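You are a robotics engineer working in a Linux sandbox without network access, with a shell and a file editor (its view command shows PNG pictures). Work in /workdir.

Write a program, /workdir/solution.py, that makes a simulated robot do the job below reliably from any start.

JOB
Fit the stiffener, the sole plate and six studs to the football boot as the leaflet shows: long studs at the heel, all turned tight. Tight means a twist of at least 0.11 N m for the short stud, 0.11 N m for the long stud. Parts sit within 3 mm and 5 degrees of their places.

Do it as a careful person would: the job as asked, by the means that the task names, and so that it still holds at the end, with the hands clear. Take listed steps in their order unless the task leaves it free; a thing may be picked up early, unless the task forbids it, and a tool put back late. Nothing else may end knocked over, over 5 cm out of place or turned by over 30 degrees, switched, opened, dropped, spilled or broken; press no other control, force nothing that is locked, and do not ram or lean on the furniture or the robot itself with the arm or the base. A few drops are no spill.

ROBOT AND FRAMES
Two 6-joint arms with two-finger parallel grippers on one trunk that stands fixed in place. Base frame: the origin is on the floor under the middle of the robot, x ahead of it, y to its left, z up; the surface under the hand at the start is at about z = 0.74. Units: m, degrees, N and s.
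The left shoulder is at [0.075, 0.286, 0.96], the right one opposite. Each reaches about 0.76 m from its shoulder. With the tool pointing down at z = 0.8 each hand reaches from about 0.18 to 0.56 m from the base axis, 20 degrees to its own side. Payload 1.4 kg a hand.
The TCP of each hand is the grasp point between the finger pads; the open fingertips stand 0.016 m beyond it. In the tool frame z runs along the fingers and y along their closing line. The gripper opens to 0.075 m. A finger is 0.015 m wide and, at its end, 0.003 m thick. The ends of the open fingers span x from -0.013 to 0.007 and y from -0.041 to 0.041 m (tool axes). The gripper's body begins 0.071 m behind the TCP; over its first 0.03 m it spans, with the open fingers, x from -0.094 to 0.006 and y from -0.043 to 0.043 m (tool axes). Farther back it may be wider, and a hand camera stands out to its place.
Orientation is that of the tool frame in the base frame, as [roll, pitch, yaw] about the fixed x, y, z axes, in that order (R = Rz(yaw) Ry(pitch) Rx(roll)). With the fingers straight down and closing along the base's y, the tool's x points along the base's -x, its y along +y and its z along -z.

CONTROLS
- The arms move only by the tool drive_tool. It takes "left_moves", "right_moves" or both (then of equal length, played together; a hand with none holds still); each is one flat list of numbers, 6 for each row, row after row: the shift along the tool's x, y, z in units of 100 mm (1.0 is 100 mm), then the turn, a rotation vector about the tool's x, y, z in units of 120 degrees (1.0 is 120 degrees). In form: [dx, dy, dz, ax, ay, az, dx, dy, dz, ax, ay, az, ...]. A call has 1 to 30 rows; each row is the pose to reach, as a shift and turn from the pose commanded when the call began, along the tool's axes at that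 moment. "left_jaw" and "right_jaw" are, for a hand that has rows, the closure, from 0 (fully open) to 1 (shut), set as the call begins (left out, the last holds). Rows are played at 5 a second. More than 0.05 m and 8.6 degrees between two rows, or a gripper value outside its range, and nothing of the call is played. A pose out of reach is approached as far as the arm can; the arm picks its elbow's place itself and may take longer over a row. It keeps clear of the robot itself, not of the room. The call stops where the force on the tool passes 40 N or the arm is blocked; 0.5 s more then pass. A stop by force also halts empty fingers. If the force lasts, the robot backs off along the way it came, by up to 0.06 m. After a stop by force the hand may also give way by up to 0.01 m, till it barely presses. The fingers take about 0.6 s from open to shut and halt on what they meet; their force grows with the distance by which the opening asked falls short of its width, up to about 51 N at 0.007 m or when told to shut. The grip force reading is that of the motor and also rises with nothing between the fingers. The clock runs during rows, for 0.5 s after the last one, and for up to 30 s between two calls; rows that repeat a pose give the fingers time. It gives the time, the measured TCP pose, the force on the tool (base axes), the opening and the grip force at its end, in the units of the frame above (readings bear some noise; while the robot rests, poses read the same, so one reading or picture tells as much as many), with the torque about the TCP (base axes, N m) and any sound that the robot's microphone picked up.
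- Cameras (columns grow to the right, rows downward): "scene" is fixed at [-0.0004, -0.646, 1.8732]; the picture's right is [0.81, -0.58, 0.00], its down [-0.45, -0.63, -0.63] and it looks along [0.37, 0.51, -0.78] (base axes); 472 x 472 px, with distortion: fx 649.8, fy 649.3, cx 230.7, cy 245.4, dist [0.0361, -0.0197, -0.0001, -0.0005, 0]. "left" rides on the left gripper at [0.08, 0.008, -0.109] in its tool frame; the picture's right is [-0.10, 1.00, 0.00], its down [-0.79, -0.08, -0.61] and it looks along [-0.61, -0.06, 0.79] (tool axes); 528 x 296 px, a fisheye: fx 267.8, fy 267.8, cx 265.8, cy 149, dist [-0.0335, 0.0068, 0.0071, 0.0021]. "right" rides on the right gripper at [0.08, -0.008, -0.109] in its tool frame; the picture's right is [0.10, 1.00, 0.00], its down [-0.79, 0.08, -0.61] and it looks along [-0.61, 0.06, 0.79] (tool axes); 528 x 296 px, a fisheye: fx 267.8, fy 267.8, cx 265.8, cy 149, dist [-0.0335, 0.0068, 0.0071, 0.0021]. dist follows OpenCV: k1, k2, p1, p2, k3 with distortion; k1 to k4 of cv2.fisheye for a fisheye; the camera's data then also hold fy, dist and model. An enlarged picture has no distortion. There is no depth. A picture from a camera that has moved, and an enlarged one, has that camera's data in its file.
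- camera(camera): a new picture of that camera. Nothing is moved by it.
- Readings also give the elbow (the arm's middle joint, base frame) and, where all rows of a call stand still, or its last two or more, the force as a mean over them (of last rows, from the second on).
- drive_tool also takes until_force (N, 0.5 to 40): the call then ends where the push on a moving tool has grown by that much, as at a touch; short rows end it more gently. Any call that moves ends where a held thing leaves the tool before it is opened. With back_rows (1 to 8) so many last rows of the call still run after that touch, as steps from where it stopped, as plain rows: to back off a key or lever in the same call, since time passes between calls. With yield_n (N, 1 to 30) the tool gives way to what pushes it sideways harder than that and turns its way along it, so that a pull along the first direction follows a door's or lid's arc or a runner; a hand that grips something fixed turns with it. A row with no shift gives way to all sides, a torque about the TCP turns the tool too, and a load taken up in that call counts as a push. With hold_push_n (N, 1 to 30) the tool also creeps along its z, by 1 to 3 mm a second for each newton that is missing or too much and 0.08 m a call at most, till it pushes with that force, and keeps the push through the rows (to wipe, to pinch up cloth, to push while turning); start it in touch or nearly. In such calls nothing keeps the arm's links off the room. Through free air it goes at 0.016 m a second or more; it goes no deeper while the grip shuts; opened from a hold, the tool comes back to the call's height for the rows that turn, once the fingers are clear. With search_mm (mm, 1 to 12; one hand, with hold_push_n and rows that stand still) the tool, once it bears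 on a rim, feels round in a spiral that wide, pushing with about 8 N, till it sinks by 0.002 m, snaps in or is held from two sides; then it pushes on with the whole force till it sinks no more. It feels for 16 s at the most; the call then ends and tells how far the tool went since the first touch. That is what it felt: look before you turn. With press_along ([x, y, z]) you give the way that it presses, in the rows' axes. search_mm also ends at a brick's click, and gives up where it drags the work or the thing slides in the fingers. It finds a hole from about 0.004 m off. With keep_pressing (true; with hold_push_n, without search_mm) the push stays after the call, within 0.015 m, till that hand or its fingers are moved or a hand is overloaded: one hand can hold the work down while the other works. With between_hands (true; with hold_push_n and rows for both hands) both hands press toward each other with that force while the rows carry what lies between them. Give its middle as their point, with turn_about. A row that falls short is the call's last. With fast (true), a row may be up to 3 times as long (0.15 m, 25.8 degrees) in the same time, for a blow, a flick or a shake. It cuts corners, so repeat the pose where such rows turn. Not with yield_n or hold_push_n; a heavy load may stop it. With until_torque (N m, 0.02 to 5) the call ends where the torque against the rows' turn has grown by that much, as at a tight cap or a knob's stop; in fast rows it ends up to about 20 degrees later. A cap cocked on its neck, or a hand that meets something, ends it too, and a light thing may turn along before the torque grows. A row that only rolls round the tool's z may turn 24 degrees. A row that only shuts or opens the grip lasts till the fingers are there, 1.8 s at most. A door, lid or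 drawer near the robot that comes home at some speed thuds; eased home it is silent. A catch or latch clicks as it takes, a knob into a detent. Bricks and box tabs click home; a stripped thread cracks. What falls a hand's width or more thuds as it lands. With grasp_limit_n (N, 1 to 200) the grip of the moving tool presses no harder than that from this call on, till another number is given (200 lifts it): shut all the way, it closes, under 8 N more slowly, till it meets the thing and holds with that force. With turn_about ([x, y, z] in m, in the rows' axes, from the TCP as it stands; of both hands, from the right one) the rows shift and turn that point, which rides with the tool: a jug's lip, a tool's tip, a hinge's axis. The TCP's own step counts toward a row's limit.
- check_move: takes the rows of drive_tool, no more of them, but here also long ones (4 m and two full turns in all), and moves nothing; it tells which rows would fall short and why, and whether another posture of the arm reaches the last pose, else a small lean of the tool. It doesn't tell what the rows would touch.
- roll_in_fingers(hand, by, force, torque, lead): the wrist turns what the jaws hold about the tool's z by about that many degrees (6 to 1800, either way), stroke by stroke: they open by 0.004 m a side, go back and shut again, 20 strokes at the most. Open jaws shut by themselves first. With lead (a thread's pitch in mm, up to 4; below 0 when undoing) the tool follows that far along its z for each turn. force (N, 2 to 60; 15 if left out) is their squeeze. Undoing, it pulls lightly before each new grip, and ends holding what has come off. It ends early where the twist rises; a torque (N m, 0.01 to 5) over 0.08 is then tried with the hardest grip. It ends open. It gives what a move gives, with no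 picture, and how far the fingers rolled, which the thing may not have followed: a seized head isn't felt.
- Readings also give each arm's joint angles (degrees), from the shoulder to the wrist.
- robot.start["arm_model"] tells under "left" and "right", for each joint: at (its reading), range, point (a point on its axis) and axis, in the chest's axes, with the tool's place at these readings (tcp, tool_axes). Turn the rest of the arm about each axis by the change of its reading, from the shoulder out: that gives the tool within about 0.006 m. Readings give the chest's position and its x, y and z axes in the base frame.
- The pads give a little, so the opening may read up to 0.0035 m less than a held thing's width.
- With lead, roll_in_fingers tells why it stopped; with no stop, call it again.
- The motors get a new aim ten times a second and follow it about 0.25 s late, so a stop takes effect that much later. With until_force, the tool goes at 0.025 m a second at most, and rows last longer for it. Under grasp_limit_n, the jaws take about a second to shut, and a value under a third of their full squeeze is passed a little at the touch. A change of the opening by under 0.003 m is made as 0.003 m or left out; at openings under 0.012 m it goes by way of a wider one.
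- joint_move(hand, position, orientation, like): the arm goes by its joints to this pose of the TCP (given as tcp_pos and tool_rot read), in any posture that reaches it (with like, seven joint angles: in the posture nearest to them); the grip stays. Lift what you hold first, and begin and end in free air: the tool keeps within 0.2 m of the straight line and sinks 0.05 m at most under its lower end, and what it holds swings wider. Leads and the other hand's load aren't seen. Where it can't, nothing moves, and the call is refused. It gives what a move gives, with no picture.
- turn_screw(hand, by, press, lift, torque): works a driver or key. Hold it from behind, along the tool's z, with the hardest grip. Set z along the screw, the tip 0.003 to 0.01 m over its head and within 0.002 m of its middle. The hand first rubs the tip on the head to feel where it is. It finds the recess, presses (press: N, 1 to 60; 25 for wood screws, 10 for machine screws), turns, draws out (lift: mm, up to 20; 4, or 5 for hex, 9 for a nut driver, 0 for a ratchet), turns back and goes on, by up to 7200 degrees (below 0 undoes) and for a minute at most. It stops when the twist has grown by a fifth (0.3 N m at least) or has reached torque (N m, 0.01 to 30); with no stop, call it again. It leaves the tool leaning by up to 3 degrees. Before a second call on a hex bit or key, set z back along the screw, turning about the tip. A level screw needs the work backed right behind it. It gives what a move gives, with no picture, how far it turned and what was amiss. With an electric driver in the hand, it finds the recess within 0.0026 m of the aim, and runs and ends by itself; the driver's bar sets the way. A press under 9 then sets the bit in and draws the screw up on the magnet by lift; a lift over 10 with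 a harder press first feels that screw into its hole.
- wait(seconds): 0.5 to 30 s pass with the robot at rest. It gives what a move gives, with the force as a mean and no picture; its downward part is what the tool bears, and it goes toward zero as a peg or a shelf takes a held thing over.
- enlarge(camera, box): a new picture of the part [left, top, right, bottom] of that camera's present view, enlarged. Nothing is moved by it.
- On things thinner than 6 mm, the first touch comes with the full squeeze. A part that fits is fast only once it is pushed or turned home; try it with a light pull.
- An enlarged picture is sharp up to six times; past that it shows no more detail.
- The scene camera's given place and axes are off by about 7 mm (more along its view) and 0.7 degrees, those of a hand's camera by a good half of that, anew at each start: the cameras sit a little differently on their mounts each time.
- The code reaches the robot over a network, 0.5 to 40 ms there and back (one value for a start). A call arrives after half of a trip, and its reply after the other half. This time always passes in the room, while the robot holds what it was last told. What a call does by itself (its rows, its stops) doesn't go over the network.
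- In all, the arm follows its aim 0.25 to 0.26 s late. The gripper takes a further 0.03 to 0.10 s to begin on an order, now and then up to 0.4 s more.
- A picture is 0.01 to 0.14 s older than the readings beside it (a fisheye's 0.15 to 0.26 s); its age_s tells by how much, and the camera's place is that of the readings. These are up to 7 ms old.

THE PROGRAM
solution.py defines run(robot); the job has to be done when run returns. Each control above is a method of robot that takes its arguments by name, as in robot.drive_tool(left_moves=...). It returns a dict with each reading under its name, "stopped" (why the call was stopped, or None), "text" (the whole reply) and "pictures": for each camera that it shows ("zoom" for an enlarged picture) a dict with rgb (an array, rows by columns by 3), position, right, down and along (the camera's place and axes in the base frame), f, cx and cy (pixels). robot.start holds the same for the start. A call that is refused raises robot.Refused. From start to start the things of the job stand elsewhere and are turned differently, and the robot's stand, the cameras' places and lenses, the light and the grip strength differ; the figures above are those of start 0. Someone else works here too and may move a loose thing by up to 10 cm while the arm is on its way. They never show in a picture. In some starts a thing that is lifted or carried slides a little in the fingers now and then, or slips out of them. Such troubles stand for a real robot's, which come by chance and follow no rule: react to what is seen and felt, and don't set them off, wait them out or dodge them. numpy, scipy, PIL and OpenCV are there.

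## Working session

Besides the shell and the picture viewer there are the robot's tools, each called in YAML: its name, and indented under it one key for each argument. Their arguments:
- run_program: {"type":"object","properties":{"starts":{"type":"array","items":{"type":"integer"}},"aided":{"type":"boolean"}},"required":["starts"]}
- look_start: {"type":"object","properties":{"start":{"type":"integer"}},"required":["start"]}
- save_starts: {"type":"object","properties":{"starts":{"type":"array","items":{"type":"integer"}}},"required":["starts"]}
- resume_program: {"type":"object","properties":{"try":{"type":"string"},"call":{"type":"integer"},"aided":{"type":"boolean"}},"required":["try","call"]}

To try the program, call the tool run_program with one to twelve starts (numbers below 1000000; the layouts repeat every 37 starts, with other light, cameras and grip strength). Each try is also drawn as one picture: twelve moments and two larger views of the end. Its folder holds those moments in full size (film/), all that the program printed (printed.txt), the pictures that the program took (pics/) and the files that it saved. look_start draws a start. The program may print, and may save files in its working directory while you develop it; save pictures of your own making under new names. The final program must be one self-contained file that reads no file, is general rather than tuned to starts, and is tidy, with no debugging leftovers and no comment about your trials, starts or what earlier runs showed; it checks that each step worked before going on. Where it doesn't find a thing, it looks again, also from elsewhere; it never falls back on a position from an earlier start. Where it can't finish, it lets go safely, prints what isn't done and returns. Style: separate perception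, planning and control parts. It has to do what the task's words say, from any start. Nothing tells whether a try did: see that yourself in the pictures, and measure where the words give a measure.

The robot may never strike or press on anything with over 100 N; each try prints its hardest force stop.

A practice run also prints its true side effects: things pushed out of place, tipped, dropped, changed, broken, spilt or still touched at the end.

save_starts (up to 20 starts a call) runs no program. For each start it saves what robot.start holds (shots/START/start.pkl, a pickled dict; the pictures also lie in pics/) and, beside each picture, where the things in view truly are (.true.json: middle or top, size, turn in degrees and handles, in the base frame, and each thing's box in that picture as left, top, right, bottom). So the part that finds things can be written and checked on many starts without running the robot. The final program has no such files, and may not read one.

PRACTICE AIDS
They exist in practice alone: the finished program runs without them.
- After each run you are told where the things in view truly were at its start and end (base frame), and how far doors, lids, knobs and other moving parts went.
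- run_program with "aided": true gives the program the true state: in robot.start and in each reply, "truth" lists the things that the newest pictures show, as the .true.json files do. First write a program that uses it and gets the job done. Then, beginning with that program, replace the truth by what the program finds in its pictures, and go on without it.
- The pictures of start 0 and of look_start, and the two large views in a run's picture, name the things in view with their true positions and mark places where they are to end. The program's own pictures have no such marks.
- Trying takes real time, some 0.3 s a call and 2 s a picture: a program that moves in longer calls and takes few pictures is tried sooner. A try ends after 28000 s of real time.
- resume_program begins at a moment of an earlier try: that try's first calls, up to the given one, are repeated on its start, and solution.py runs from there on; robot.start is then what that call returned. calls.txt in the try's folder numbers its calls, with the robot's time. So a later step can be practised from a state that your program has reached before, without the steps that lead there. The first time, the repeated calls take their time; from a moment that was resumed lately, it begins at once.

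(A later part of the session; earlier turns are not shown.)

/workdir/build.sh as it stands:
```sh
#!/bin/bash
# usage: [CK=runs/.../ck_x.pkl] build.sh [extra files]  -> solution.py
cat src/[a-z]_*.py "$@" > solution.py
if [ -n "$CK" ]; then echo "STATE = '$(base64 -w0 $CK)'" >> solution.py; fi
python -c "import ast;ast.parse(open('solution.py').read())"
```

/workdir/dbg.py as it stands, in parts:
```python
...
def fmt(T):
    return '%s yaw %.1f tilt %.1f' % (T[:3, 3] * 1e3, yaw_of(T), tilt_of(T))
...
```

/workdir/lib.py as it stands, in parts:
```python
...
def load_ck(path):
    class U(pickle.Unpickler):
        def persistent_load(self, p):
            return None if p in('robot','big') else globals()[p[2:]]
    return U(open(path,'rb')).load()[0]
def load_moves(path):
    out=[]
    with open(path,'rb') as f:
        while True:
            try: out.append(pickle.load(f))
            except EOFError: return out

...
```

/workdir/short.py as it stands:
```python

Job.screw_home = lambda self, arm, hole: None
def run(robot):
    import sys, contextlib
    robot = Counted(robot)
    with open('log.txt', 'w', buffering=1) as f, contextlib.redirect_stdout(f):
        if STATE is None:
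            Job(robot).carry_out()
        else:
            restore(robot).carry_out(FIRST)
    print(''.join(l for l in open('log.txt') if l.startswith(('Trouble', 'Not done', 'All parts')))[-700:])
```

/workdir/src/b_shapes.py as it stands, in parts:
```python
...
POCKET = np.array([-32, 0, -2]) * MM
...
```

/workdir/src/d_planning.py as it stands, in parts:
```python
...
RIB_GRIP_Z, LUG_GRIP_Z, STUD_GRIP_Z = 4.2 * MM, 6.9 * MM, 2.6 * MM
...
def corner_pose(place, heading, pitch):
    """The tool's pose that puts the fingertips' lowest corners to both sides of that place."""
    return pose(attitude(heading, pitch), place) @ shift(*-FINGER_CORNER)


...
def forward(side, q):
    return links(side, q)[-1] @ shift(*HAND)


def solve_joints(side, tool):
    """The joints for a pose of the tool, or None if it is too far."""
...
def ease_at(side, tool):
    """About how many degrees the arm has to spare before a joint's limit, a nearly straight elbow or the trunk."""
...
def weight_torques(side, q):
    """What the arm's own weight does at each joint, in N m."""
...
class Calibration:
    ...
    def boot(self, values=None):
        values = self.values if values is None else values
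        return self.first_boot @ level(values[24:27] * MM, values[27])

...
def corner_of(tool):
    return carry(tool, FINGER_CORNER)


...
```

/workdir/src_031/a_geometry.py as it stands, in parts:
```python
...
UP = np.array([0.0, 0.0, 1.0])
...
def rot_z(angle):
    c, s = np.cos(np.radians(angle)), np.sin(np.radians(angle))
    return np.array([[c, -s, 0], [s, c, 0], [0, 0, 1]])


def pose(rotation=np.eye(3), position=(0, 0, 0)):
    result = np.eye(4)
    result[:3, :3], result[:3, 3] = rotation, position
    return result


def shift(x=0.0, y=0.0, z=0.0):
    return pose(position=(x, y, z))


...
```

```bash
cd /workdir && cat src/f_job.py
```

```text
# ====================================================================== the job

# What a hand carries: its pose in the hand, the tool's pose when it was taken, and the heading to set it with.
Load = namedtuple("Load", "held origin heading")


class Job:
    def __init__(self, robot):
        self.robot = robot
        self.left, self.right = Arm(robot, "left"), Arm(robot, "right")
        self.left.partner, self.right.partner = self.right, self.left
        self.block, self.stock, self.fitted = None, {}, []
        self.last_seen = {STIFFENER.name: BASE["left"] + [0.54, 0, 0], PLATE.name: BASE["left"] + [0.38, 0, 0],
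                          STUD_BLOCK.name: BASE["right"] + [0.4, 0.05, 0], BOOT.name: np.array([0.5, 0, SOLE_Z])}
        self.load, self.started = None, None

    def seen_by(self, arm, frame):
        """A pose known to the other arm, in this arm's terms; the boot is their common ground."""
        return arm.boot @ inverse(arm.partner.boot) @ frame

    def other_hand(self, arm):
        other = arm.partner
        return [solid.moved(self.seen_by(arm, other.tool)) for solid in gripper_solids(other.gap)]

    def park(self, arm):
        outward = np.sign(BASE[arm.side][1])
        arm.travel(within_reach(arm.side, 15 * outward, 0.28, 1.0, 0, 10))

    # ---- finding things

    def spot(self, arm, thing, centre, half):
        """Looks for a thing round a place from where the camera is now."""
        unsure = 1.0 if len(arm.calibration.records) > 3 else 4.0
        for _, guess in likely_poses(arm.picture(), arm.camera, arm.blockers(), thing, centre, half):
            views = arm.close_ups(thing, guess, 25 * MM)
            sighting = arm.locate(views, thing.model, guess, (10, 10, 4 * unsure, 0.7 * unsure, 0.7 * unsure, 5), 18, 6)
            for _ in range(2):
                if sighting.support < 0.7:
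                    sighting = arm.locate(views, thing.model, sighting.pose, (10, 10, 2 * unsure, unsure, unsure, 5), 8, 2)
            note(arm, views, "spot " + thing.name, thing.model, sighting)
            if sighting.support > 0.45 and sighting.count > 25:
                return sighting.pose
        return None

    def find(self, arm, thing):
        """Looks for a thing from one place after another, first round the place where it was last seen."""
        near = self.last_seen[thing.name]
        places = [BASE[arm.side] + rot_z(angle) @ [distance, 0, 0]
                  for angle in (0, -30, 30) for distance in (0.42, 0.58, 0.28)]
        for place in [near] + sorted(places, key=lambda place: norm(place[:2] - near[:2])):
            target = np.array([*place[:2], thing.level])
            height = 0.36 if thing is BOOT else 0.42
            arm.travel(overlook(arm.side, arm.calibration.mount(), target, height), gap=0.075)
            frame = self.spot(arm, thing, target, 0.36)
            if frame is not None:
                self.last_seen[thing.name] = frame[:3, 3]
                return frame
        raise Trouble("the %s is not to be seen" % thing.name)

    # ---- getting to know the arms

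    def seat_camera(self, arm):
        """Finds from the fingertips where the camera sits on the hand."""
        views = [arm.close_up([carry(arm.tool, [0, side * arm.gap / 2, 8 * MM])], 15 * MM) for side in (-1, 1)]
        model, seat = finger_model(arm.gap), inverse(arm.calibration.mount())
        facing = pose(position=carry(seat, FINGER_CORNER))
        frame = slide(views, facing, placed(model, inverse(facing) @ seat), [], 11) @ inverse(facing) @ seat
        sighting = align(views, frame, model, [], (6, 6, 6, 0.5, 0.5, 0.5), (4, 3, 2, 1.3, 0.8, 0.5))
        log("fingers", sighting.support)
        if sighting.support > 0.7:
            arm.calibration.add_fingers(sighting)
        return sighting.support > 0.7

    def calibrate(self, arm):
        """Looks at the boot from many postures to learn how the arm's readings err."""
        outward = np.sign(BASE[arm.side][1])
        for angle in (15, 0, 30):
            arm.travel(within_reach(arm.side, angle * outward, 0.28, 1.0, 0, angle / 3), gap=0.075)
            if self.seat_camera(arm):
                break
        else:
            raise Trouble("the %s camera doesn't see its fingers" % arm.side)
        boot = self.find(arm, BOOT)
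        for inward, aside, height, swing, pitch in (
                (0.09, 0.03, 0.09, 0, 28), (0.05, 0.05, 0.06, 45, 33), (0.05, 0.05, 0.06, -45, 33),
                (0, 0, 0.04, -30, 46), (0, 0, 0.04, 30, 46), (0, 0.08, 0.04, 0, 40), (0.01, -0.06, 0.04, 0, 48),
                (0.07, 0.04, 0.07, 20, 25), (0.02, 0.05, 0.03, -20, 38), (0.03, 0.0, 0.04, 10, 42)):
            place = np.array([boot[0, 3] - inward, boot[1, 3] + aside * outward, SOLE_Z + height])
            angle, distance = polar(arm.side, corner_pose(place, 0, 0))[:2]
            arm.move(within_reach(arm.side, angle, distance, place[2], swing, pitch, 4))
            new = len(arm.calibration.records) < 3
            views = arm.close_ups(BOOT, boot, (15 if new else 5) * MM)
            sighting = arm.locate(views, boot_model, boot, (10, 10, 10, 4, 4, 4), 25 if new else 8, 4 if new else 1)
            for _ in range(2):
                if sighting.support < 0.75:
                    sighting = arm.locate(views, boot_model, sighting.pose, (10, 10, 10, 4, 4, 4), 15, 2)
            note(arm, views, "calibrate", boot_model, sighting)
            if sighting.support > 0.55:
                arm.calibration.add_boot(arm.q, arm.load, arm.slack,
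                                         sighting._replace(pose=inverse(arm.camera) @ sighting.pose))
                boot = arm.boot
        log("calibration", arm.calibration.values, "misfit", np.sqrt(np.mean(arm.calibration._misfit(arm.calibration.values)[34:] ** 2)), arm.lag)
        if len(arm.calibration.records) < 5:
            raise Trouble("the %s camera doesn't see the boot well" % arm.side)
        self.park(arm)

    # ---- the stiffener and the plate

    def refit(self, arm, thing, frame, reach_mm=6, turn=2, spread=(4, 4, 1.5, 0.4, 0.4, 3)):
        views = arm.close_ups(thing, frame, (6 + reach_mm) * MM)
        sighting = arm.locate(views, thing.model, frame, spread, reach_mm, turn)
        note(arm, views, thing.name, thing.model, sighting)
        if sighting.support < 0.55:
            raise Trouble("the %s is not where it was" % thing.name)
        return sighting.pose

    def rake(self, arm, part):
        """Draws a far stiffener nearer by one end."""
        first, last = raking_poses(arm.side, part)
        arm.travel(backed_off(arm.side, first, 0.035), gap=0.0)
        first, last = raking_poses(arm.side, self.refit(arm, STIFFENER, part, 12, 5))
        arm.move(backed_off(arm.side, first, 0.018), pace=0.3)
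        arm.settle(first, within=1.5, degrees=3)
        arm.move(*[shift(*(last - first)[:3, 3] * share) @ first for share in (0.25, 0.5, 0.75, 1)], pace=0.2)
        arm.move(shift(z=0.03) @ last)

    def take(self, arm, thing, part, grasp):
        """Grips a part that lies on the table and lifts it."""
        tool, gap, width = grasp
        grip = inverse(part) @ tool
        arm.travel(backed_off(arm.side, tool, 0.035), gap=gap)
        part = self.refit(arm, thing, part, 14, 4, (5, 5, 4, 0.4, 0.4, 3))
        arm.move(shift(z=0.009) @ part @ grip, pace=0.3)
        for _ in range(3):
            arm.settle(part @ grip, within=0.8, degrees=2, tries=6)
            part = self.refit(arm, thing, part, 3, 1)
            if not arm.correction(part @ grip, FINGER_CORNER, 1.5, 1.2, 3).any():
                break
        arm.grip(0.0, 200, rows=6)
        log("gap", arm.gap)
        if not width - 4 * MM < arm.gap < width + 1.5 * MM:
            arm.withdraw(gap, 0.03)
            raise Trouble("the fingers missed the %s" % thing.name)
        tool = arm.tool
        part = level(corner_of(tool), wrap(heading_of(tool) - yaw_of(part), 90)) @ shift(*-corner_of(tool)) @ part
        if abs(wrap(heading_of(tool) - yaw_of(part))) > 90 and thing.period == 180:
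            part = part @ pose(rot_z(180))
        self.load = Load(inverse(tool) @ part, tool, None)
        arm.move(*[within_reach(arm.side, *(polar(arm.side, tool) + [0, 0, height, 0, 0]), -2)
                   for height in (0.015, 0.04)], pace=0.3)

    def put_down(self, arm, tool):
        """Takes the held part to that pose of the tool and lets it go."""
        arm.travel(backed_off(arm.side, tool, 0.012), pace=0.6)
        arm.settle(backed_off(arm.side, tool, 0.007), within=0.8, height=1.5, degrees=3, tries=6)
        arm.lower(0.011)
        self.load = None
        arm.withdraw(arm.gap + 0.018, 0.035)

    def check_hold(self, arm, thing):
        """Sees how the part lies in the hand, where it may have slid."""
        part = self.refit(arm, thing, arm.tool @ self.load.held, 10, 4, (5, 5, 3, 3, 3, 3))
        log("hold", offset(self.load.held, inverse(arm.tool) @ part))
        self.load = self.load._replace(held=inverse(arm.tool) @ part)
        return self.load.held

    def watch_boot(self, watcher, target, heading, elevation, tools):
        """Stations the other arm's camera beside the poses of the hand at work."""
        watcher.travel(watching_pose(watcher.side, watcher.calibration.mount(), carry(watcher.boot, target),
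                                     heading, elevation, [self.seen_by(watcher, tool) for tool in tools]), gap=0.075)
        watcher.relax()

    def sight_boot(self, arm, model=boot_model, solids=()):
        views = arm.close_ups(BOOT, arm.boot, 4 * MM)
        sighting = arm.locate(views, model, arm.boot, (2, 2, 2, 0.5, 0.5, 0.5), 4, 0, solids)
        note(arm, views, "boot", model, sighting)
        return sighting

    def sight_part(self, arm, thing, boot, guess, reach_mm, solids=()):
        """Where a part is on the boot, as this camera sees it."""
        views = arm.close_ups(thing, boot.pose @ guess, (6 + reach_mm) * MM)
        sighting = arm.locate(views, thing.model, boot.pose @ guess, (4, 4, 3, 1.5, 1.5, 2), reach_mm, 1, solids)
        note(arm, views, thing.name, thing.model, sighting)
        if sighting.support < 0.35:
            raise Trouble("the %s is not to be seen over the boot" % thing.name)
        return relative(sighting, boot, arm.camera[:3, 3], 0.002)

    def sight_laying(self, thing, boot, guess):
        """Where a part is on the boot. The left camera helps with the stiffener; the plate hides the boot from it."""
        sightings = [self.sight_part(self.right, thing, boot, guess, 3, self.other_hand(self.right))]
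        if thing is STIFFENER:
            own = self.sight_boot(self.left, solids=[solid.moved(self.left.boot @ guess) for solid in (FLANGE, RIB)])
            sightings.append(self.sight_part(self.left, thing, own, sightings[0].pose, 0))
        log("   sightings", [offset(guess, s.pose) for s in sightings])
        return fused(sightings)

    def lay(self, thing, seat, hover, heading, degrees):
        """Brings the held part to its seat on the boot, as the other arm's camera guides it, and lets it go."""
        arm, held = self.left, self.check_hold(self.left, thing)
        goal = arm.boot @ seat @ inverse(held)
        self.watch_boot(self.right, seat[:3, 3], heading, 38, [goal, shift(z=0.07) @ goal])
        boot = self.sight_boot(self.right, boot_model if thing is STIFFENER else stiffened_boot_model)
        arm.travel(backed_off(arm.side, goal, 0.035), pace=0.6)
        held = self.check_hold(arm, thing)
        point, goal = held[:3, 3], arm.boot @ seat @ inverse(held)
        for attempt in range(4):
            arm.move(backed_off(arm.side, goal, hover + 0.008), pace=0.3)
            for _ in range(6):
                arm.settle(level_as(backed_off(arm.side, goal, hover), arm.tool, point, 1.5), point, 0.4, 1.5, degrees, tries=5)
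                where = self.sight_laying(thing, boot, seat @ inverse(goal @ held) @ arm.tool @ held)
                log("lay", offset(seat, where))
                goal = arm.tool @ held @ inverse(where) @ seat @ inverse(held)
                if not arm.correction(level_as(backed_off(arm.side, goal, hover), arm.tool, point, 2.2), point, 0.7, 2.5, 1.4 * degrees).any():
                    break
            arm.lower((inverse(seat) @ where)[2, 3] + 0.003)
            arm.press(3)
            where = self.sight_laying(thing, boot, seat @ inverse(goal @ held) @ arm.tool @ held)
            log("pressed", offset(seat, where))
            if is_seated(inverse(seat) @ where):
                break
            goal = arm.tool @ held @ inverse(where) @ seat @ inverse(held)
            arm.lower(-hover)
        else:
            raise Trouble("the %s doesn't go home" % thing.name)
        arm.withdraw(arm.gap + 0.02, 0.035)
        self.load = None
        where = self.sight_laying(thing, boot, where)
        log("let go", offset(seat, where))
        if not is_seated(inverse(seat) @ where):
            raise Trouble("the %s has left its seat" % thing.name)

    def fit_stiffener(self):
        arm = self.left
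        for _ in range(4):
            if self.load:
                break
            part = self.find(arm, STIFFENER)
            grasp = rib_grasp(arm.side, part, arm.boot)
            if grasp:
                self.take(arm, STIFFENER, part, grasp)
            else:
                self.rake(arm, part)
        if not self.load:
            raise Trouble("the stiffener stays out of reach")
        self.lay(STIFFENER, shift(*POCKET), 6 * MM, 25, 0.7)

    def fit_plate(self):
        arm = self.left
        for _ in range(4):
            if self.load:
                break
            part = self.find(arm, PLATE)
            grasp = lug_grasp(arm.side, part, arm.boot)
            if grasp:
                self.take(arm, PLATE, part, grasp)
            else:
                grasp, target = plate_shift(arm.side, part, arm.boot)
                self.take(arm, PLATE, part, grasp)
                self.put_down(arm, target)
        if not self.load:
            raise Trouble("the sole plate stays out of reach")
        self.lay(PLATE, np.eye(4), 14 * MM, 55, 0.4)

    # ---- the studs

    def survey_block(self):
        arm = self.right
        self.block = self.find(arm, STUD_BLOCK)
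        self.stock = stock_in(arm.close_ups(STUD_BLOCK, self.block)[0], inverse(arm.camera) @ self.block)
        log("stock", self.stock)

    def sight_stud_in_block(self, seat, reach_mm, turn):
        thing = STUD_BLOCK._replace(model=stocked_block_model(self.stock))
        self.block = self.refit(self.right, thing, self.block, reach_mm, turn, (5, 5, 4, 0.5, 0.5, 3))
        return self.block @ shift(*BLOCK_SEATS[seat], BLOCK_TOP)

    def take_stud(self, hole):
        """Takes the nearest stud of the right kind from the block."""
        arm, heel = self.right, HOLE_IS_HEEL[hole]
        if self.block is None:
            self.survey_block()
        places = {seat: carry(self.block, [*BLOCK_SEATS[seat], BLOCK_TOP]) for seat in self.stock if self.stock[seat] == heel}
        if not places:
            raise Trouble("no %s stud is left in the block" % ("long" if heel else "short"))
        seat = min(places, key=lambda seat: norm(places[seat] - BASE[arm.side]))
        arm.travel(stud_hover(arm.side, places[seat], arm.boot), gap=0.034)
        stud = self.sight_stud_in_block(seat, 14, 4)
        views = [arm.close_up([carry(stud, [0, 0, 6 * MM])], 14 * MM)]
        close = arm.locate(views, stud_model(heel, hexagon=False), stud, (1, 1, 1, 0.2, 0.2, 0.01)).pose
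        turn = pose(rot_z(hexagon_turn(views, inverse(arm.camera) @ close, heel, arm.blockers())))
        note(arm, views, "hex", stud_model(heel), Sighting(close @ turn, 0, 0, 0))
        pitch, heading, setting = stud_transfer(arm.side, stud @ turn, arm.boot @ stud_seat(hole), arm.boot)
        log("transfer", seat, pitch, heading, setting, "hex", yaw_of(turn))
        goal = corner_pose(carry(stud, [0, 0, STUD_GRIP_Z]), heading, pitch)
        arm.move(shift(z=0.03) @ goal, shift(z=0.012) @ goal, backed_off(arm.side, goal, 0.006), pace=0.4)
        for _ in range(5):
            stud = self.sight_stud_in_block(seat, 3, 1)
            goal = corner_pose(carry(stud, [0, 0, STUD_GRIP_Z]), heading, pitch)
            log("approach", offset(level(corner_of(goal), heading), level(corner_of(arm.tool), heading_of(arm.tool))), pitch_of(arm.tool))
            if not arm.correction(goal, FINGER_CORNER, 1.1, 0.8, 3).any():
                break
            arm.settle(goal, within=0.8, height=0.6, degrees=3, tries=6)
        arm.grip(0.0, 200, rows=6)
        log("gap", arm.gap)
        if abs(arm.gap - STUD_FLATS + 0.5 * MM) > 0.9 * MM:
            arm.withdraw(0.034, 0.03)
            raise Trouble("the fingers didn't get a stud by its flats")
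        tool = arm.tool
        aside = (corner_of(tool) - stud[:3, 3]) @ tool[:3, 1]
        self.load = Load(inverse(tool) @ level(stud[:3, 3] + aside * tool[:3, 1], heading_of(tool)), tool, setting)
        del self.stock[seat]
        arm.move(*[shift(z=height) @ tool for height in (0.01, 0.02, 0.04)], pace=0.3)

    def sight_stud(self, arm, hole, guess, reach_mm=3, spread=(1, 1, 1, 1.5, 1.5, 4)):
        """Where a stud is on the boot, as this camera sees it beside the plate's washers, and where the boot is."""
        heel = HOLE_IS_HEEL[hole]
        near = HOLES[HOLE_IS_HEEL == heel]
        hidden = self.other_hand(arm) + studs_at([(arm.boot @ stud_seat(k), HOLE_IS_HEEL[k]) for k in self.fitted])
        views = [arm.close_up(carry(arm.boot, np.vstack([at_height(near, PLATE_TOP), guess[:3, 3] + 6 * MM * UP])), 15 * MM)]
        plate = arm.locate(views, plate_model, arm.boot, (2, 2, 2, 0.4, 0.4, 0.4), 4, 0,
                           hidden + studs_at([(arm.boot @ guess, heel)]), False)
        stud = arm.locate(views, stud_model(heel, thread=True), plate.pose @ guess, spread, reach_mm, 0, hidden, False)
        note(arm, views, "stud", together(stud_model(heel), placed(plate_model, inverse(stud.pose) @ plate.pose)), stud)
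        log("      plate %.2f %d" % (plate.support, plate.count), offset(arm.boot, plate.pose), offset(stud_seat(hole), inverse(plate.pose) @ stud.pose))
        return relative(stud, plate, arm.camera[:3, 3], 0.03), plate.pose

    def aim_stud(self, hole):
        """Brings the held stud's tip over the hole, as both cameras see it; gives its height above the insert."""
        arm, held, tip = self.right, self.load.held, np.array([0, 0, -THREAD_LENGTH])
        for _ in range(7):
            guess = inverse(arm.boot) @ arm.tool @ held
            where = fused([self.sight_stud(eye, hole, guess)[0] for eye in (arm, self.left)])
            miss = np.r_[HOLES[hole], INSERT_TOP] - carry(where, tip)
            log("hover", "miss", miss * 1e3, offset(stud_seat(hole), where), "model", offset(stud_seat(hole), guess))
            goal = backed_off(arm.side, shift(*(arm.boot[:3, :3] @ miss)) @ arm.tool, 0.004)
            if not arm.correction(goal, carry(held, tip), 0.45, 2.0, 3).any():
                break
            arm.settle(goal, carry(held, tip), 0.3, 1.5, 3, tries=5)
        return -miss[2]

    def start_stud(self, hole):
        """Sets the held stud into its thread, tries it with a light pull and lets it go."""
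        arm, held = self.right, self.load.held
        upright = level((arm.boot @ stud_seat(hole))[:3, 3], self.load.heading) @ inverse(held)
        arm.travel(backed_off(arm.side, upright, 0.035), pace=0.6)
        for _ in range(4):
            arm.move(backed_off(arm.side, shift(z=0.005) @ upright, 0.007), pace=0.3)
            arm.lower(self.aim_stud(hole) + 0.003)
            arm.press(4)
            log("pressed", "model", offset(stud_seat(hole), inverse(arm.boot) @ arm.tool @ held))
            arm.swing(arm.tool, (arm.tool @ held)[:3, 3], 0, -FIRST_TURN, 4)
            arm.relax()
            height = corner_of(arm.tool)[2]
            arm.lower(-0.007)
            log("pulled", (corner_of(arm.tool)[2] - height) * 1e3)
            if corner_of(arm.tool)[2] - height < 0.003:
                self.load, self.started = None, heading_of(arm.tool) - yaw_of(arm.boot)
                return arm.withdraw(0.03, 0.025)
        raise Trouble("a stud doesn't take in its thread")

    def stud_height(self, arm, hole, height):
        """How high a started stud stands over the plate, and its seat as this arm finds it."""
        seat = stud_seat(hole)
        stud, boot = self.sight_stud(arm, hole, seat @ level(height * UP, self.started), 2, (0.3, 0.3, 1, 0.3, 0.3, 4))
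        log("standing", offset(seat, stud.pose), height * 1e3)
        return float(np.clip((inverse(seat) @ stud.pose)[2, 3], 0, 3.5 * MM)), (boot @ seat)[:3, 3]

    def screw_home(self, arm, hole):
        """Runs a started stud in, stroke by stroke, and turns it tight."""
        seat = (arm.boot @ stud_seat(hole))[:3, 3]
        pitch, low = stroke_plan(arm.side, seat)
        heading = low + 10 + (self.started + yaw_of(arm.boot) - low - 10) % STROKE
        above = backed_off(arm.side, corner_pose(seat, heading, pitch), 0.028)
        if norm(corner_of(arm.tool) - corner_of(above)) > 0.02:
            arm.travel(above, gap=0.03)
        else:
            arm.move(above, pace=0.5, gap=0.03)
        height, seat = self.stud_height(arm, hole, 3 * MM)
        goal = corner_pose(seat + (height + TURNING_GRIP_Z) * UP, heading, pitch)
        arm.move(backed_off(arm.side, goal, 0.003), pace=0.3)
        arm.settle(goal, within=1.5, height=1.2, degrees=3, tries=5)
        wrench = Wrench(arm, pitch, low, heading)
        for stroke in range(45):
            if stroke % 7 == 1:
                height, seat = self.stud_height(arm, hole, height)
            place = seat + (height + TURNING_GRIP_Z) * UP
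            tight = wrench.stroke(place, wary=height < 1.2 * MM)
            self.started = heading_of(arm.tool) - yaw_of(arm.boot)
            if tight:
                arm.withdraw(0.03, 0.025)
                if self.stud_height(arm, hole, 0.0)[0] > 1.2 * MM:
                    raise Trouble("a stud is tight before it is down")
                return
            wrench.go_back(place)
            height = max(0.0, height - STROKE / 360 * THREAD_PITCH)
        raise Trouble("a stud doesn't get tight")

    def fit_stud(self, hole):
        arm = self.right
        if self.started is None:
            seat = arm.boot @ stud_seat(hole)
            ahead = bearing(arm.side, seat[:3, 3])
            self.watch_boot(self.left, stud_seat(hole)[:3, 3], -60, 27, [
                corner_pose(carry(seat, [0, 0, z]), ahead + swing, 40) for swing in (-35, 0, 35) for z in (0, 0.05)])
            if not self.load:
                self.take_stud(hole)
            checkpoint("held%d" % hole, self.robot, self)
            self.start_stud(hole)
            checkpoint("started%d" % hole, self.robot, self)
        if HOLE_IS_HEEL[hole]:
            self.park(arm)
            arm = self.left
        self.screw_home(arm, hole)
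        self.fitted.append(hole)
        self.started = None

    # ---- the whole

    def prepare(self):
        self.park(self.right)
        for arm in (self.left, self.right):
            if len(arm.calibration.records) < 5:
                self.calibrate(arm)

    def steps(self):
        studs = [("the %s stud no. %d" % ("long" if HOLE_IS_HEEL[hole] else "short", count + 1), partial(self.fit_stud, hole))
                 for count, hole in enumerate(STUD_ORDER)]
        return [("finding the boot", self.prepare), ("the stiffener", self.fit_stiffener),
                ("the sole plate", self.fit_plate)] + studs

    def recover(self):
        """Brings both hands clear after a trouble; a part that is still held stays in its hand."""
        self.block = None
        if not (self.left.holds or self.right.holds) or self.started is not None:
            self.load = None
        for arm in sorted((self.left, self.right), key=lambda arm: corner_of(arm.tool)[2]):
            if not (self.load and arm.holds):
                arm.grip(min(0.075, arm.gap + 0.018))
            self.park(arm)

    def put_back(self):
        """Lays what is still held where it was taken."""
        for arm in (self.left, self.right):
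            if self.load and arm.holds:
                self.put_down(arm, self.load.origin)

    def finish(self):
        for step in (self.put_back, partial(self.park, self.left), partial(self.park, self.right)):
            self.succeeds(step, 1)

    def succeeds(self, step, tries):
        for attempt in range(tries):
            try:
                if attempt:
                    self.recover()
                step()
                return True
            except (Trouble, self.robot.Refused) as trouble:
                print("Trouble: %s." % trouble)
                snapshot(self)
        return False

    def carry_out(self, first=0):
        steps = self.steps()[first:]
        while steps and self.succeeds(steps[0][1], 4):
            steps.pop(0)
            checkpoint("step%d" % (9 - len(steps)), self.robot, self)
        self.finish()
        print("Not done: %s." % ", ".join(name for name, _ in steps) if steps else "All parts are fitted and tight.")
```

```bash
cd /workdir && cat brief.sh an17.py; ls runs | tail -15; grep -h "spot" runs/035_*/log.txt | awk '{n=$6; if(n=="sole"||n=="stud")n=n" "$7; print n, $(NF-1)}' | sort | awk '{k=$1; a[k]=a[k]" "$NF} END{for(k in a)print k":"a[k]}'
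```

```text
#!/bin/bash
# brief.sh run [from_t to_t]
d=$(ls -d runs/$1* | tail -1)
grep -v -E "back c|turned c|calibrate|^  File|^    [a-z~^ ]*[(~^]|^$|      plate [01]|[rl] stud \[|sightings" $( [ -f $d/log.txt ] && echo $d/log.txt || echo $d/printed.txt) | awk -v a=${2:-0} -v b=${3:-99999} '{ if ($1+0>0) t=$1+0; if (t>=a && t<=b) print }' | sed -E 's/ F \[.*//; s/ lag \[[^]]*\]//' | cut -c1-${W:-170}
from lib import *
import sys
M=load_moves(rundir(sys.argv[1])+'/moves.pkl')
t0,t1=float(sys.argv[2]),float(sys.argv[3])
prev={}
for m in M:
    c=corner_of(forward(m['side'],m['joints']))*1e3
    if t0<=m['t']<=t1:
        d=m['aims']-m['q0']; k=np.abs(d).argmax(0); peak=d[k,np.arange(6)]
        print('%5.0f %s n%2d'%(m['t'],m['side'][0],len(m['aims'])),'peak',peak,'dq',m['q']-m['q0'],'lag',m['aims'][-1]-m['q'],'dc',c-prev.get(m['side'],c),'q',m['q'].round(0))
    prev[m['side']]=c
033_start0
034_start0
035_start10
035_start11
035_start12
035_start15
035_start16
035_start2
035_start3
035_start4
035_start5
035_start6
035_start7
035_start9
036_start6
stiffener: 0.40 0.40 0.46 0.52 0.59 0.65 0.67 0.93 0.95 0.95 0.95 0.96 0.98 0.99 0.99 1.00 1.00 1.00 1.00 1.00 1.00 1.00 1.00 1.00 1.00 1.00 1.00 1.00 1.00 1.00 1.00 1.00 1.00
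stud: 0.89 0.94 0.97 0.98 0.98 0.98 1.00 1.00 1.00 1.00
boot: 0.11 0.18 0.66 0.66 0.69 0.70 0.71 0.71 0.72 0.73 0.73 0.73 0.74 0.74 0.74 0.74 0.78 0.78 0.80 0.82 0.82 0.85 0.87 0.87 0.89 0.90
sole: 0.98 0.99 1.00 1.00 1.00 1.00 1.00 1.00 1.00 1.00
```

```bash
cd /workdir && grep -n "pulled\|pressed\|hover" runs/035_start6/log.txt | tail -8
```

```text
222:  468  364 hover miss [ 1.47 -0.09 -5.04] (-1.4 0.1 9.3 | 0.5 -0.3 143.4) model (-1.9 -0.1 9.9 | 0.8 -0.5 144.4)
227:  479  371 hover miss [ 0.02 -0.56 -4.68] (-0.0 0.5 9.0 | 0.3 -0.3 143.1) model (-0.5 0.6 9.9 | 0.7 -0.4 144.3)
228:  483  373 pressed model (-0.3 0.7 4.8 | 0.3 -0.3 144.5)
229:  488  376 pulled -0.0629
245:  526  399 hover miss [ -1.08  -2.19 -13.49] (1.1 2.1 17.8 | 0.9 -1.9 145.8) model (0.5 1.8 18.4 | 1.3 -1.2 145.9)
250:  533  404 hover miss [ 0.67 -0.26 -5.09] (-0.7 0.2 9.4 | -0.1 -1.3 145.7) model (-1.3 0.0 10.1 | 0.5 -0.7 146.1)
251:  537  406 pressed model (0.4 6.8 7.8 | 1.0 -1.3 145.9)
252:  542  409 pulled 0.422
```

```bash
cd /workdir && python an17.py 035_start6 505 550 | cut -c1-260; sed -n 400,412p runs/035_start6/calls.txt | cut -c1-250
```

```text
  506 r n16 peak [ -8.26   9.62  -5.12  14.98  22.95 -29.46] dq [ -8.1    8.79  -2.43   5.29  22.2  -28.8 ] lag [-0.06  0.83  0.61 -1.09  0.41 -0.33] dc [-22.99  -0.9  -42.66] q [ -5.  16. 147. -18.  22. -28.]
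  507 r n 4 peak [-0.06  3.15 -0.13 -2.48  0.42 -0.34] dq [-0.01  1.59  0.   -0.8  -0.01 -0.  ] lag [-0.04 -0.7  -0.13  0.18  0.42 -0.34] dc [-3.    0.19 -7.73] q [ -6.  18. 147. -19.  22. -28.]
  509 r n 4 peak [-0.04 -2.22 -0.13  2.12  0.41 -0.34] dq [ 0.04 -0.57 -0.03  0.58  0.01  0.  ] lag [-0.09 -0.01 -0.09 -0.33  0.39 -0.34] dc [0.23 0.04 2.32] q [ -5.  17. 147. -19.  22. -28.]
  510 r n 4 peak [-0.09  1.47 -0.13 -0.15  0.42 -0.33] dq [-0.05  0.08  0.04  0.02 -0.02 -0.  ] lag [-0.03  0.01 -0.16 -0.17  0.44 -0.33] dc [-0.43 -0.05 -0.44] q [ -6.  17. 147. -18.  22. -28.]
  511 r n 4 peak [-0.03 -0.1  -0.13 -2.01  0.38 -0.34] dq [-0.09  0.   -0.02 -0.61  0.1  -0.1 ] lag [ 0.05 -0.11 -0.11  0.15  0.27 -0.24] dc [ 2.27 -0.57  1.06] q [ -6.  17. 147. -19.  22. -28.]
  514 r n10 peak [ 0.97 -0.1  -0.13  2.09  0.42 -0.34] dq [ 0.36  0.02  0.01  0.31 -0.02 -0.  ] lag [ 0.39 -0.12 -0.14 -0.01  0.44 -0.33] dc [-1.03  0.59 -0.54] q [ -5.  17. 147. -19.  22. -28.]
  516 r n 6 peak [ 0.39 -0.12 -0.14 -0.01  0.44 -0.33] dq [-0.03  0.01 -0.01 -0.01  0.03 -0.09] lag [ 0.42 -0.13 -0.13 -0.    0.4  -0.24] dc [ 0.05 -0.05 -0.03] q [ -5.  17. 147. -19.  22. -28.]
  518 r n 8 peak [  0.18 -10.77  -3.39  12.73   0.4   -0.32] dq [-0.14 -9.49 -2.91 12.11 -0.    0.  ] lag [ 0.09 -1.28 -0.48  0.63  0.4  -0.32] dc [ 2.37  0.01 40.91] q [ -5.   8. 144.  -7.  22. -28.]
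  524 r n30 peak [ 45.01  42.6  -96.64  46.96 -12.41  17.02] dq [ 44.83  40.07 -88.26  39.31 -12.    15.7 ] lag [ 0.18 -0.37  0.53 -0.93 -0.41 -0.59] dc [124.87 386.8  114.46] q [ 39.  48.  56.  33.  10. -12.]
  526 r n 6 peak [ 0.15  4.4  -1.99  1.89  1.    0.47] dq [-0.07  2.72 -0.81  1.18  0.41  0.  ] lag [ 0.15  1.68 -1.18  0.71  0.59  0.47] dc [ -3.1   -2.52 -24.71] q [ 39.  51.  55.  34.  11. -12.]
  529 r n 9 peak [ 0.88  2.87 -0.14 -1.91  0.42  0.32] dq [ 0.52  0.85 -0.13 -0.01 -0.02 -0.01] lag [ 0.12  0.08 -0.01 -0.49  0.44  0.33] dc [-3.65  3.26 -8.26] q [ 40.  51.  55.  34.  11. -12.]
  531 r n10 peak [-0.84  1.51 -0.14 -1.99  0.38  0.27] dq [-0.48  0.01  0.   -0.2   0.    0.  ] lag [-0.21  0.09 -0.15 -0.18  0.37  0.27] dc [ 1.81 -1.4   0.1 ] q [ 39.  51.  55.  34.  11. -12.]
  533 r n 7 peak [-0.42 -0.06 -0.14 -0.15  0.39  0.28] dq [-0.01  0.01  0.   -0.   -0.   -0.  ] lag [-0.25 -0.07 -0.14 -0.14  0.39  0.28] dc [ 0.06 -0.06 -0.17] q [ 39.  51.  55.  34.  11. -12.]
  535 r n 7 peak [-0.17  2.   -0.14 -0.15  0.38  0.27] dq [-0.35  0.67 -0.57 -0.95 -0.18 -0.29] lag [0.18 1.33 0.42 0.8  0.56 0.56] dc [7.37 0.23 0.06] q [ 39.  52.  55.  33.  10. -12.]
  537 r n 5 peak [-0.17  2.74  0.95  2.81 -0.38 -0.33] dq [-0.14  0.17  0.11  0.52 -0.01 -0.2 ] lag [-0.03  2.57  0.84  2.28 -0.37 -0.13] dc [-0.6  -1.94 -2.32] q [ 39.  52.  55.  33.  10. -12.]
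  539 r n 7 peak [  4.97   3.29   3.92   4.43 -22.9   27.13] dq [  4.64   0.66  -1.3    1.07 -21.9   26.4 ] lag [ 0.34  2.62  0.08  3.37 -1.01  0.73] dc [-0.05 -0.03 -0.67] q [ 44.  53.  54.  34. -11.  14.]
  540 r n 3 peak [ 0.03 -0.06 -0.14 -0.15 -0.27  0.32] dq [-0.23 -0.13 -0.05 -0.04 -0.01  0.1 ] lag [ 0.25  0.07 -0.09 -0.11 -0.26  0.22] dc [-0.51 -0.37 -0.35] q [ 43.  53.  53.  34. -12.  14.]
  542 r n 7 peak [-0.17 -2.01 -0.14 -0.15 -0.27  0.32] dq [-0.09 -0.08 -0.09  0.    0.    0.  ] lag [-0.08 -1.92 -0.06 -0.15 -0.27  0.32] dc [ 0.55 -0.12  0.42] q [ 43.  53.  53.  34. -11.  14.]
  543 r n 3 peak [-0.17 -0.06 -0.14 -0.15 -0.26  0.32] dq [-0.    0.02  0.2  -0.21  0.    0.  ] lag [-0.17 -0.07 -0.34  0.06 -0.26  0.32] dc [-0.14  0.03 -0.1 ] q [ 43.  53.  54.  34. -11.  14.]
  545 r n 3 peak [-0.17 -0.07 -0.34  0.06 -0.26  0.32] dq [ 0.06  0.07 -0.06  0.05 -0.02 -0.01] lag [-0.23 -0.15 -0.28  0.01 -0.25  0.33] dc [ 0.06  0.11 -0.31] q [ 43.  53.  54.  34. -12.  14.]
  546 r n 5 peak [-0.16 -3.63 -0.21 -0.17 -0.25  0.28] dq [-0.11 -1.86 -0.   -0.02  0.    0.  ] lag [ 0.01 -1.77 -0.14 -0.14 -0.25  0.24] dc [ 2.14  0.86 18.16] q [ 43.  51.  54.  34. -12.  14.]
400 528.8 s drive_tool
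401 531.3 s drive_tool
402 533.2 s drive_tool
403 533.2 s enlarge
404 533.4 s enlarge
405 535.4 s drive_tool
406 536.9 s drive_tool
407 538.8 s drive_tool
408 539.9 s drive_tool
409 541.8 s drive_tool
410 543.0 s drive_tool
411 544.7 s drive_tool
412 546.2 s drive_tool
```

```bash
cd /workdir && cat lib.py | head -50; cat > an20.py <<'E'
from lib import *
import glob
for j in (0,1,2,3,4,5):
  for sg in (1,-1):
    rows=[]
    for d in sorted(glob.glob('runs/035_*')):
        M=load_moves(d+'/moves.pkl')
        for side in ('left','right'):
            X=[]
            for m in M:
                if m['side']!=side: continue
                a=m['aims']
                if len(a)<5 or np.abs(a[-1]-a[-3]).max()>1e-9: continue
                k=len(a)-1
                while k>0 and np.abs(a[k]-a[-1]).max()<1e-9: k-=1
                step=a[-1]-a[k]
                if sg*step[j]>0.4 and sg*(a[-1]-a[max(0,k-2)])[j]>1.5 and sg*(m['q']-m['q0'])[j]>2.5 and corner_of(forward(side,m['joints']))[2]>0.0:
                    X.append((weight_torques(side,m['q'])[j],(a[-1]-m['q'])[j]))
            X=np.array(X)
            if len(X)>6:
                A=np.c_[np.ones(len(X)),X[:,0]]
                c=np.linalg.lstsq(A,X[:,1],rcond=None)[0]
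                rows.append((*c,np.std(X[:,1]-A@c),np.std(X[:,1]),X[:,0].mean(),X[:,0].std(),X[:,1].mean(),len(X)))
    rows=np.array(rows)
    print(j,sg,'a %.2f±%.2f b %.3f±%.3f res %.2f raw %.2f torque %.2f±%.2f mean lag %.2f±%.2f n %d'%(rows[:,0].mean(),rows[:,0].std(),rows[:,1].mean(),rows[:,1].std(),rows[:,2].mean(),rows[:,3].mean(),rows[:,4].mean(),rows[:,5].mean(),rows[:,6].mean(),rows[:,6].std(),rows[:,7].mean()))
E
./build.sh dbg.py short.py; python an20.py
```

```text
import glob,pickle,io,base64
exec(''.join(open(f).read() for f in sorted(glob.glob('/workdir/src/[a-z]_*.py'))+['/workdir/dbg.py']))
def load_ck(path):
    class U(pickle.Unpickler):
        def persistent_load(self, p):
            return None if p in('robot','big') else globals()[p[2:]]
    return U(open(path,'rb')).load()[0]
def load_moves(path):
    out=[]
    with open(path,'rb') as f:
        while True:
            try: out.append(pickle.load(f))
            except EOFError: return out

def rundir(d): return d if os.path.isdir(d) else sorted(glob.glob('/workdir/runs/%s*'%d))[-1]
def load_notes(d):
    out=load_moves(rundir(d)+'/notes.pkl')
    for n in out:
        vs=[]
        for v in n['views']:
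            w=View.__new__(View); w.__dict__.update(v); w.rgb=cv2.imdecode(v['rgb'],1).astype(np.float32); vs.append(w)
        n['views']=vs
        n['blockers']=[s.moved(inverse(n['camera'])@n['tool']) for s in gripper_solids(n['gap'])]
        n['local']=inverse(n['camera'])@n['frame']
    return out
def overlay(view,frame,model,blockers=(),sc=1):
    im=cv2.resize(view.rgb.astype(np.uint8),None,fx=sc,fy=sc,interpolation=cv2.INTER_CUBIC)
    for e in visible_edges(model,frame,blockers):
        for p in view.project(frame,e)[1]: cv2.circle(im,tuple(int(round(((v+.5)*sc-.5)*16)) for v in p),14,(0,255,0),-1,cv2.LINE_AA,4)
    return im[::-1,::-1]
0 1 a 0.35±1.00 b 0.000±0.000 res 0.76 raw 0.76 torque 0.00±0.00 mean lag 0.35±1.00 n 11
0 -1 a -0.13±0.09 b 0.000±0.000 res 0.16 raw 0.16 torque 0.00±0.00 mean lag -0.13±0.09 n 8
1 1 a -0.07±1.61 b 0.115±0.168 res 0.32 raw 0.39 torque 8.73±1.89 mean lag 1.01±0.16 n 14
1 -1 a 0.84±5.32 b -0.281±0.808 res 0.95 raw 1.22 torque 7.67±2.16 mean lag -1.45±1.47 n 13
2 1 a -6.59±27.21 b 1.427±5.392 res 0.81 raw 1.11 torque 4.97±0.59 mean lag 1.00±1.83 n 13
2 -1 a -1.45±2.33 b 0.097±0.437 res 0.39 raw 0.42 torque 5.14±0.43 mean lag -0.91±0.15 n 8
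3 1 a 0.59±0.18 b 0.291±0.796 res 0.28 raw 0.32 torque 0.45±0.28 mean lag 0.67±0.12 n 11
3 -1 a -0.48±1.11 b -0.555±1.640 res 0.40 raw 0.45 torque 0.80±0.23 mean lag -0.93±0.29 n 14
4 1 a 0.49±0.55 b -1.335±2.406 res 0.30 raw 0.33 torque -0.02±0.10 mean lag 0.56±0.37 n 7
4 -1 a -0.66±0.12 b -1.368±0.985 res 0.14 raw 0.18 torque 0.10±0.06 mean lag -0.77±0.13 n 9
5 1 a 0.60±0.12 b -4.130±33.048 res 0.18 raw 0.25 torque -0.00±0.00 mean lag 0.60±0.20 n 10
5 -1 a -0.53±0.38 b 26.079±147.199 res 0.19 raw 0.29 torque 0.00±0.00 mean lag -0.68±0.27 n 8
```

```bash
cd /workdir && cat > an20.py <<'E'
from lib import *
import glob
D={}
for d in sorted(glob.glob('runs/035_*')+glob.glob('runs/031_*')):
    M=load_moves(d+'/moves.pkl')
    for m in M:
        a=m['aims']; side=m['side']
        if len(a)<4 or np.abs(a[-1]-a[-3]).max()>1e-9: continue
        k=len(a)-1
        while k>0 and np.abs(a[k]-a[-1]).max()<1e-9: k-=1
        w=weight_torques(side,m['q']); step=a[-1]-a[k]
        for j in (1,2,3):
            dq=(m['q']-m['q0'])[j]; sg=np.sign(dq)
            if abs(dq)>0.4 and sg*step[j]>0 and sg*step[j]<1.5 and sg*(a[-1]-m['q'])[j]>0: D.setdefault((j,sg),[]).append((w[j],(a[-1]-m['q'])[j],abs(dq)))
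for (j,sg),X in sorted(D.items()):
    X=np.array(X); e=np.quantile(X[:,0],np.linspace(0,1,6))
    print(j,sg,' | '.join('%.1f: %s'%(np.median(X[k,0]),np.quantile(X[k,1],[.15,.5,.85])) for k in [(X[:,0]>=a)&(X[:,0]<=b) for a,b in zip(e,e[1:])]),len(X))
E
python an20.py
```

```text
1 -1.0 5.3: [-1.11 -0.89 -0.63] | 7.1: [-1.5  -1.24 -0.94] | 9.6: [-1.73 -1.58 -1.2 ] | 9.8: [-1.82 -1.59 -1.31] | 11.2: [-2.06 -1.59 -1.32] 198
1 1.0 7.8: [0.75 0.93 1.19] | 9.5: [0.82 1.1  1.38] | 9.8: [0.94 1.16 1.38] | 10.5: [0.92 1.13 1.41] | 11.8: [1.02 1.38 1.73] 534
2 -1.0 3.8: [-1.   -0.79 -0.48] | 4.4: [-1.13 -0.89 -0.67] | 5.2: [-1.26 -1.   -0.56] | 5.4: [-1.44 -1.11 -0.55] | 5.6: [-1.31 -1.03 -0.69] 259
2 1.0 3.6: [0.46 0.62 0.73] | 4.9: [0.37 0.62 0.95] | 4.9: [0.41 0.65 1.03] | 5.3: [0.29 0.5  0.81] | 5.6: [0.31 0.56 0.8 ] 199
3 -1.0 0.3: [-0.88 -0.53 -0.22] | 0.6: [-1.01 -0.8  -0.46] | 0.7: [-1.3  -0.88 -0.5 ] | 0.9: [-1.03 -0.84 -0.54] | 1.0: [-0.88 -0.59 -0.37] 156
3 1.0 0.4: [0.59 0.71 0.95] | 0.5: [0.43 0.76 1.04] | 0.8: [0.44 0.75 1.85] | 0.9: [0.49 0.79 1.5 ] | 0.9: [0.53 0.87 1.12] 168
```

```bash
cd /workdir && cat > an21.py <<'E'
from lib import *
import glob
for d in sorted(glob.glob('runs/035_*')):
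    j=load_ck(d+'/ck_step1.pkl'); boot=j.left.boot
    out=[]
    for flip in (0,180):
      out.append([[round(float(ease_at('left',boot@shift(*(POCKET+0.02*UP))@pose(rot_z(flip))@corner_pose([ahead,0,RIB_GRIP_Z],0,pitch))),0) for pitch in (30,38,46,54)] for ahead in (-.016,0,.016)])
    print(d[9:],fmt(boot),out[0])
print(solve_joints('left',boot@shift(*(POCKET+0.02*UP))@corner_pose([0,0,RIB_GRIP_Z],0,42)))
E
python an21.py; ./brief.sh 035_start15 60 420 | cut -c1-150 | head -60
```

```text
start10 [543.18  -1.97 862.52] yaw -90.1 tilt 0.0 [[-inf, -3.0, 4.0, 8.0], [-inf, -5.0, 2.0, 8.0], [-inf, -10.0, 1.0, 7.0]]
start11 [530.22  -3.78 864.32] yaw -90.0 tilt 0.0 [[-6.0, 2.0, 7.0, 11.0], [-12.0, 1.0, 6.0, 11.0], [-inf, -2.0, 5.0, 10.0]]
start12 [532.47  -5.45 862.98] yaw -89.9 tilt 0.0 [[-7.0, 2.0, 7.0, 11.0], [-inf, -0.0, 6.0, 10.0], [-inf, -3.0, 5.0, 10.0]]
start15 [546.65  -5.2  863.79] yaw -90.1 tilt 0.0 [[-inf, -6.0, 2.0, 7.0], [-inf, -10.0, 1.0, 6.0], [-inf, -inf, -1.0, 5.0]]
start16 [537.81  -3.41 863.08] yaw -90.1 tilt 0.0 [[-inf, -1.0, 5.0, 9.0], [-inf, -3.0, 4.0, 9.0], [-inf, -6.0, 3.0, 8.0]]
start2 [524.15   3.27 864.79] yaw -89.9 tilt 0.0 [[-1.0, 5.0, 9.0, 13.0], [-4.0, 4.0, 9.0, 13.0], [-8.0, 2.0, 8.0, 12.0]]
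start3 [516.76  -3.53 866.03] yaw -89.8 tilt 0.0 [[1.0, 7.0, 11.0, 15.0], [-2.0, 5.0, 10.0, 14.0], [-5.0, 3.0, 9.0, 14.0]]
start4 [529.34   2.14 864.38] yaw -89.4 tilt 0.0 [[-3.0, 4.0, 9.0, 12.0], [-7.0, 2.0, 8.0, 12.0], [-inf, 0.0, 7.0, 11.0]]
start5 [536.36   1.91 864.6 ] yaw -89.6 tilt 0.0 [[-8.0, 1.0, 6.0, 10.0], [-inf, -1.0, 5.0, 10.0], [-inf, -3.0, 4.0, 9.0]]
start6 [515.27   0.89 865.46] yaw -89.8 tilt 0.0 [[2.0, 7.0, 12.0, 15.0], [-0.0, 6.0, 11.0, 15.0], [-3.0, 4.0, 10.0, 14.0]]
start7 [523.35  -1.52 865.47] yaw -89.5 tilt 0.0 [[-1.0, 5.0, 10.0, 14.0], [-4.0, 4.0, 9.0, 13.0], [-9.0, 2.0, 8.0, 12.0]]
start9 [526.51  -4.05 864.67] yaw -89.5 tilt 0.0 [[-3.0, 4.0, 9.0, 13.0], [-7.0, 2.0, 8.0, 12.0], [-inf, 0.0, 7.0, 12.0]]
[-21.91  51.15  52.57  57.37 -38.23  61.03]
   71   76 calibration [ -0.3    0.46  -0.28   3.56   1.54  -0.46   0.08   0.04   0.02   0.38   0.68   0.49   0.12   0.     0.01   0.06   0.07   0.01 
CHECKPOINT step1 77
   78   80   o045 l spot stiffener [643.93 247.89 736.98] yaw 65.2 tilt 0.5 1.00 76
   83   82   o046 l stiffener [647.06 246.07 736.85] yaw 64.9 tilt 0.5 1.00 116
   97   92   o047 l spot stiffener [606.26 255.18 738.41] yaw 47.9 tilt 0.6 1.00 113
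  101   94   o048 l stiffener [607.78 253.24 736.95] yaw 47.6 tilt 0.6 1.00 115
  125  111   o049 l spot stiffener [568.5  264.02 737.21] yaw 32.7 tilt 0.5 1.00 113
  129  113   o050 l stiffener [569.42 263.58 736.58] yaw 32.6 tilt 0.7 1.00 115
  147  127   o051 l spot stiffener [531.68 276.65 739.81] yaw 21.9 tilt 0.6 1.00 111
  151  129   o052 l stiffener [532.71 275.48 736.89] yaw 21.7 tilt 0.6 0.98 114
Trouble: the stiffener stays out of reach.
Traceback (most recent call last):
Trouble: the stiffener stays out of reach.
Traceback (most recent call last):
Trouble: the stiffener stays out of reach.
Traceback (most recent call last):
Trouble: the left arm was stopped (out of reach).
    self.play(aims + aims[-1:] * hold, gap, **options)
    _play(self, aims, gap, **options)
    raise Stopped("the %s arm was stopped (%s)" % (self.side, cause))
  405  304 snapshot o072 0.0181 0.075
Trouble: the left arm was stopped (out of reach).
    self.play(aims + aims[-1:] * hold, gap, **options)
    _play(self, aims, gap, **options)
    raise Stopped("the %s arm was stopped (%s)" % (self.side, cause))
  407  310 snapshot o073 0.0181 0.075
Not done: the stiffener, the sole plate, the short stud no. 1, the short stud no. 2, the short stud no. 3, the short stud no. 4, the long stud no. 5, 
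```

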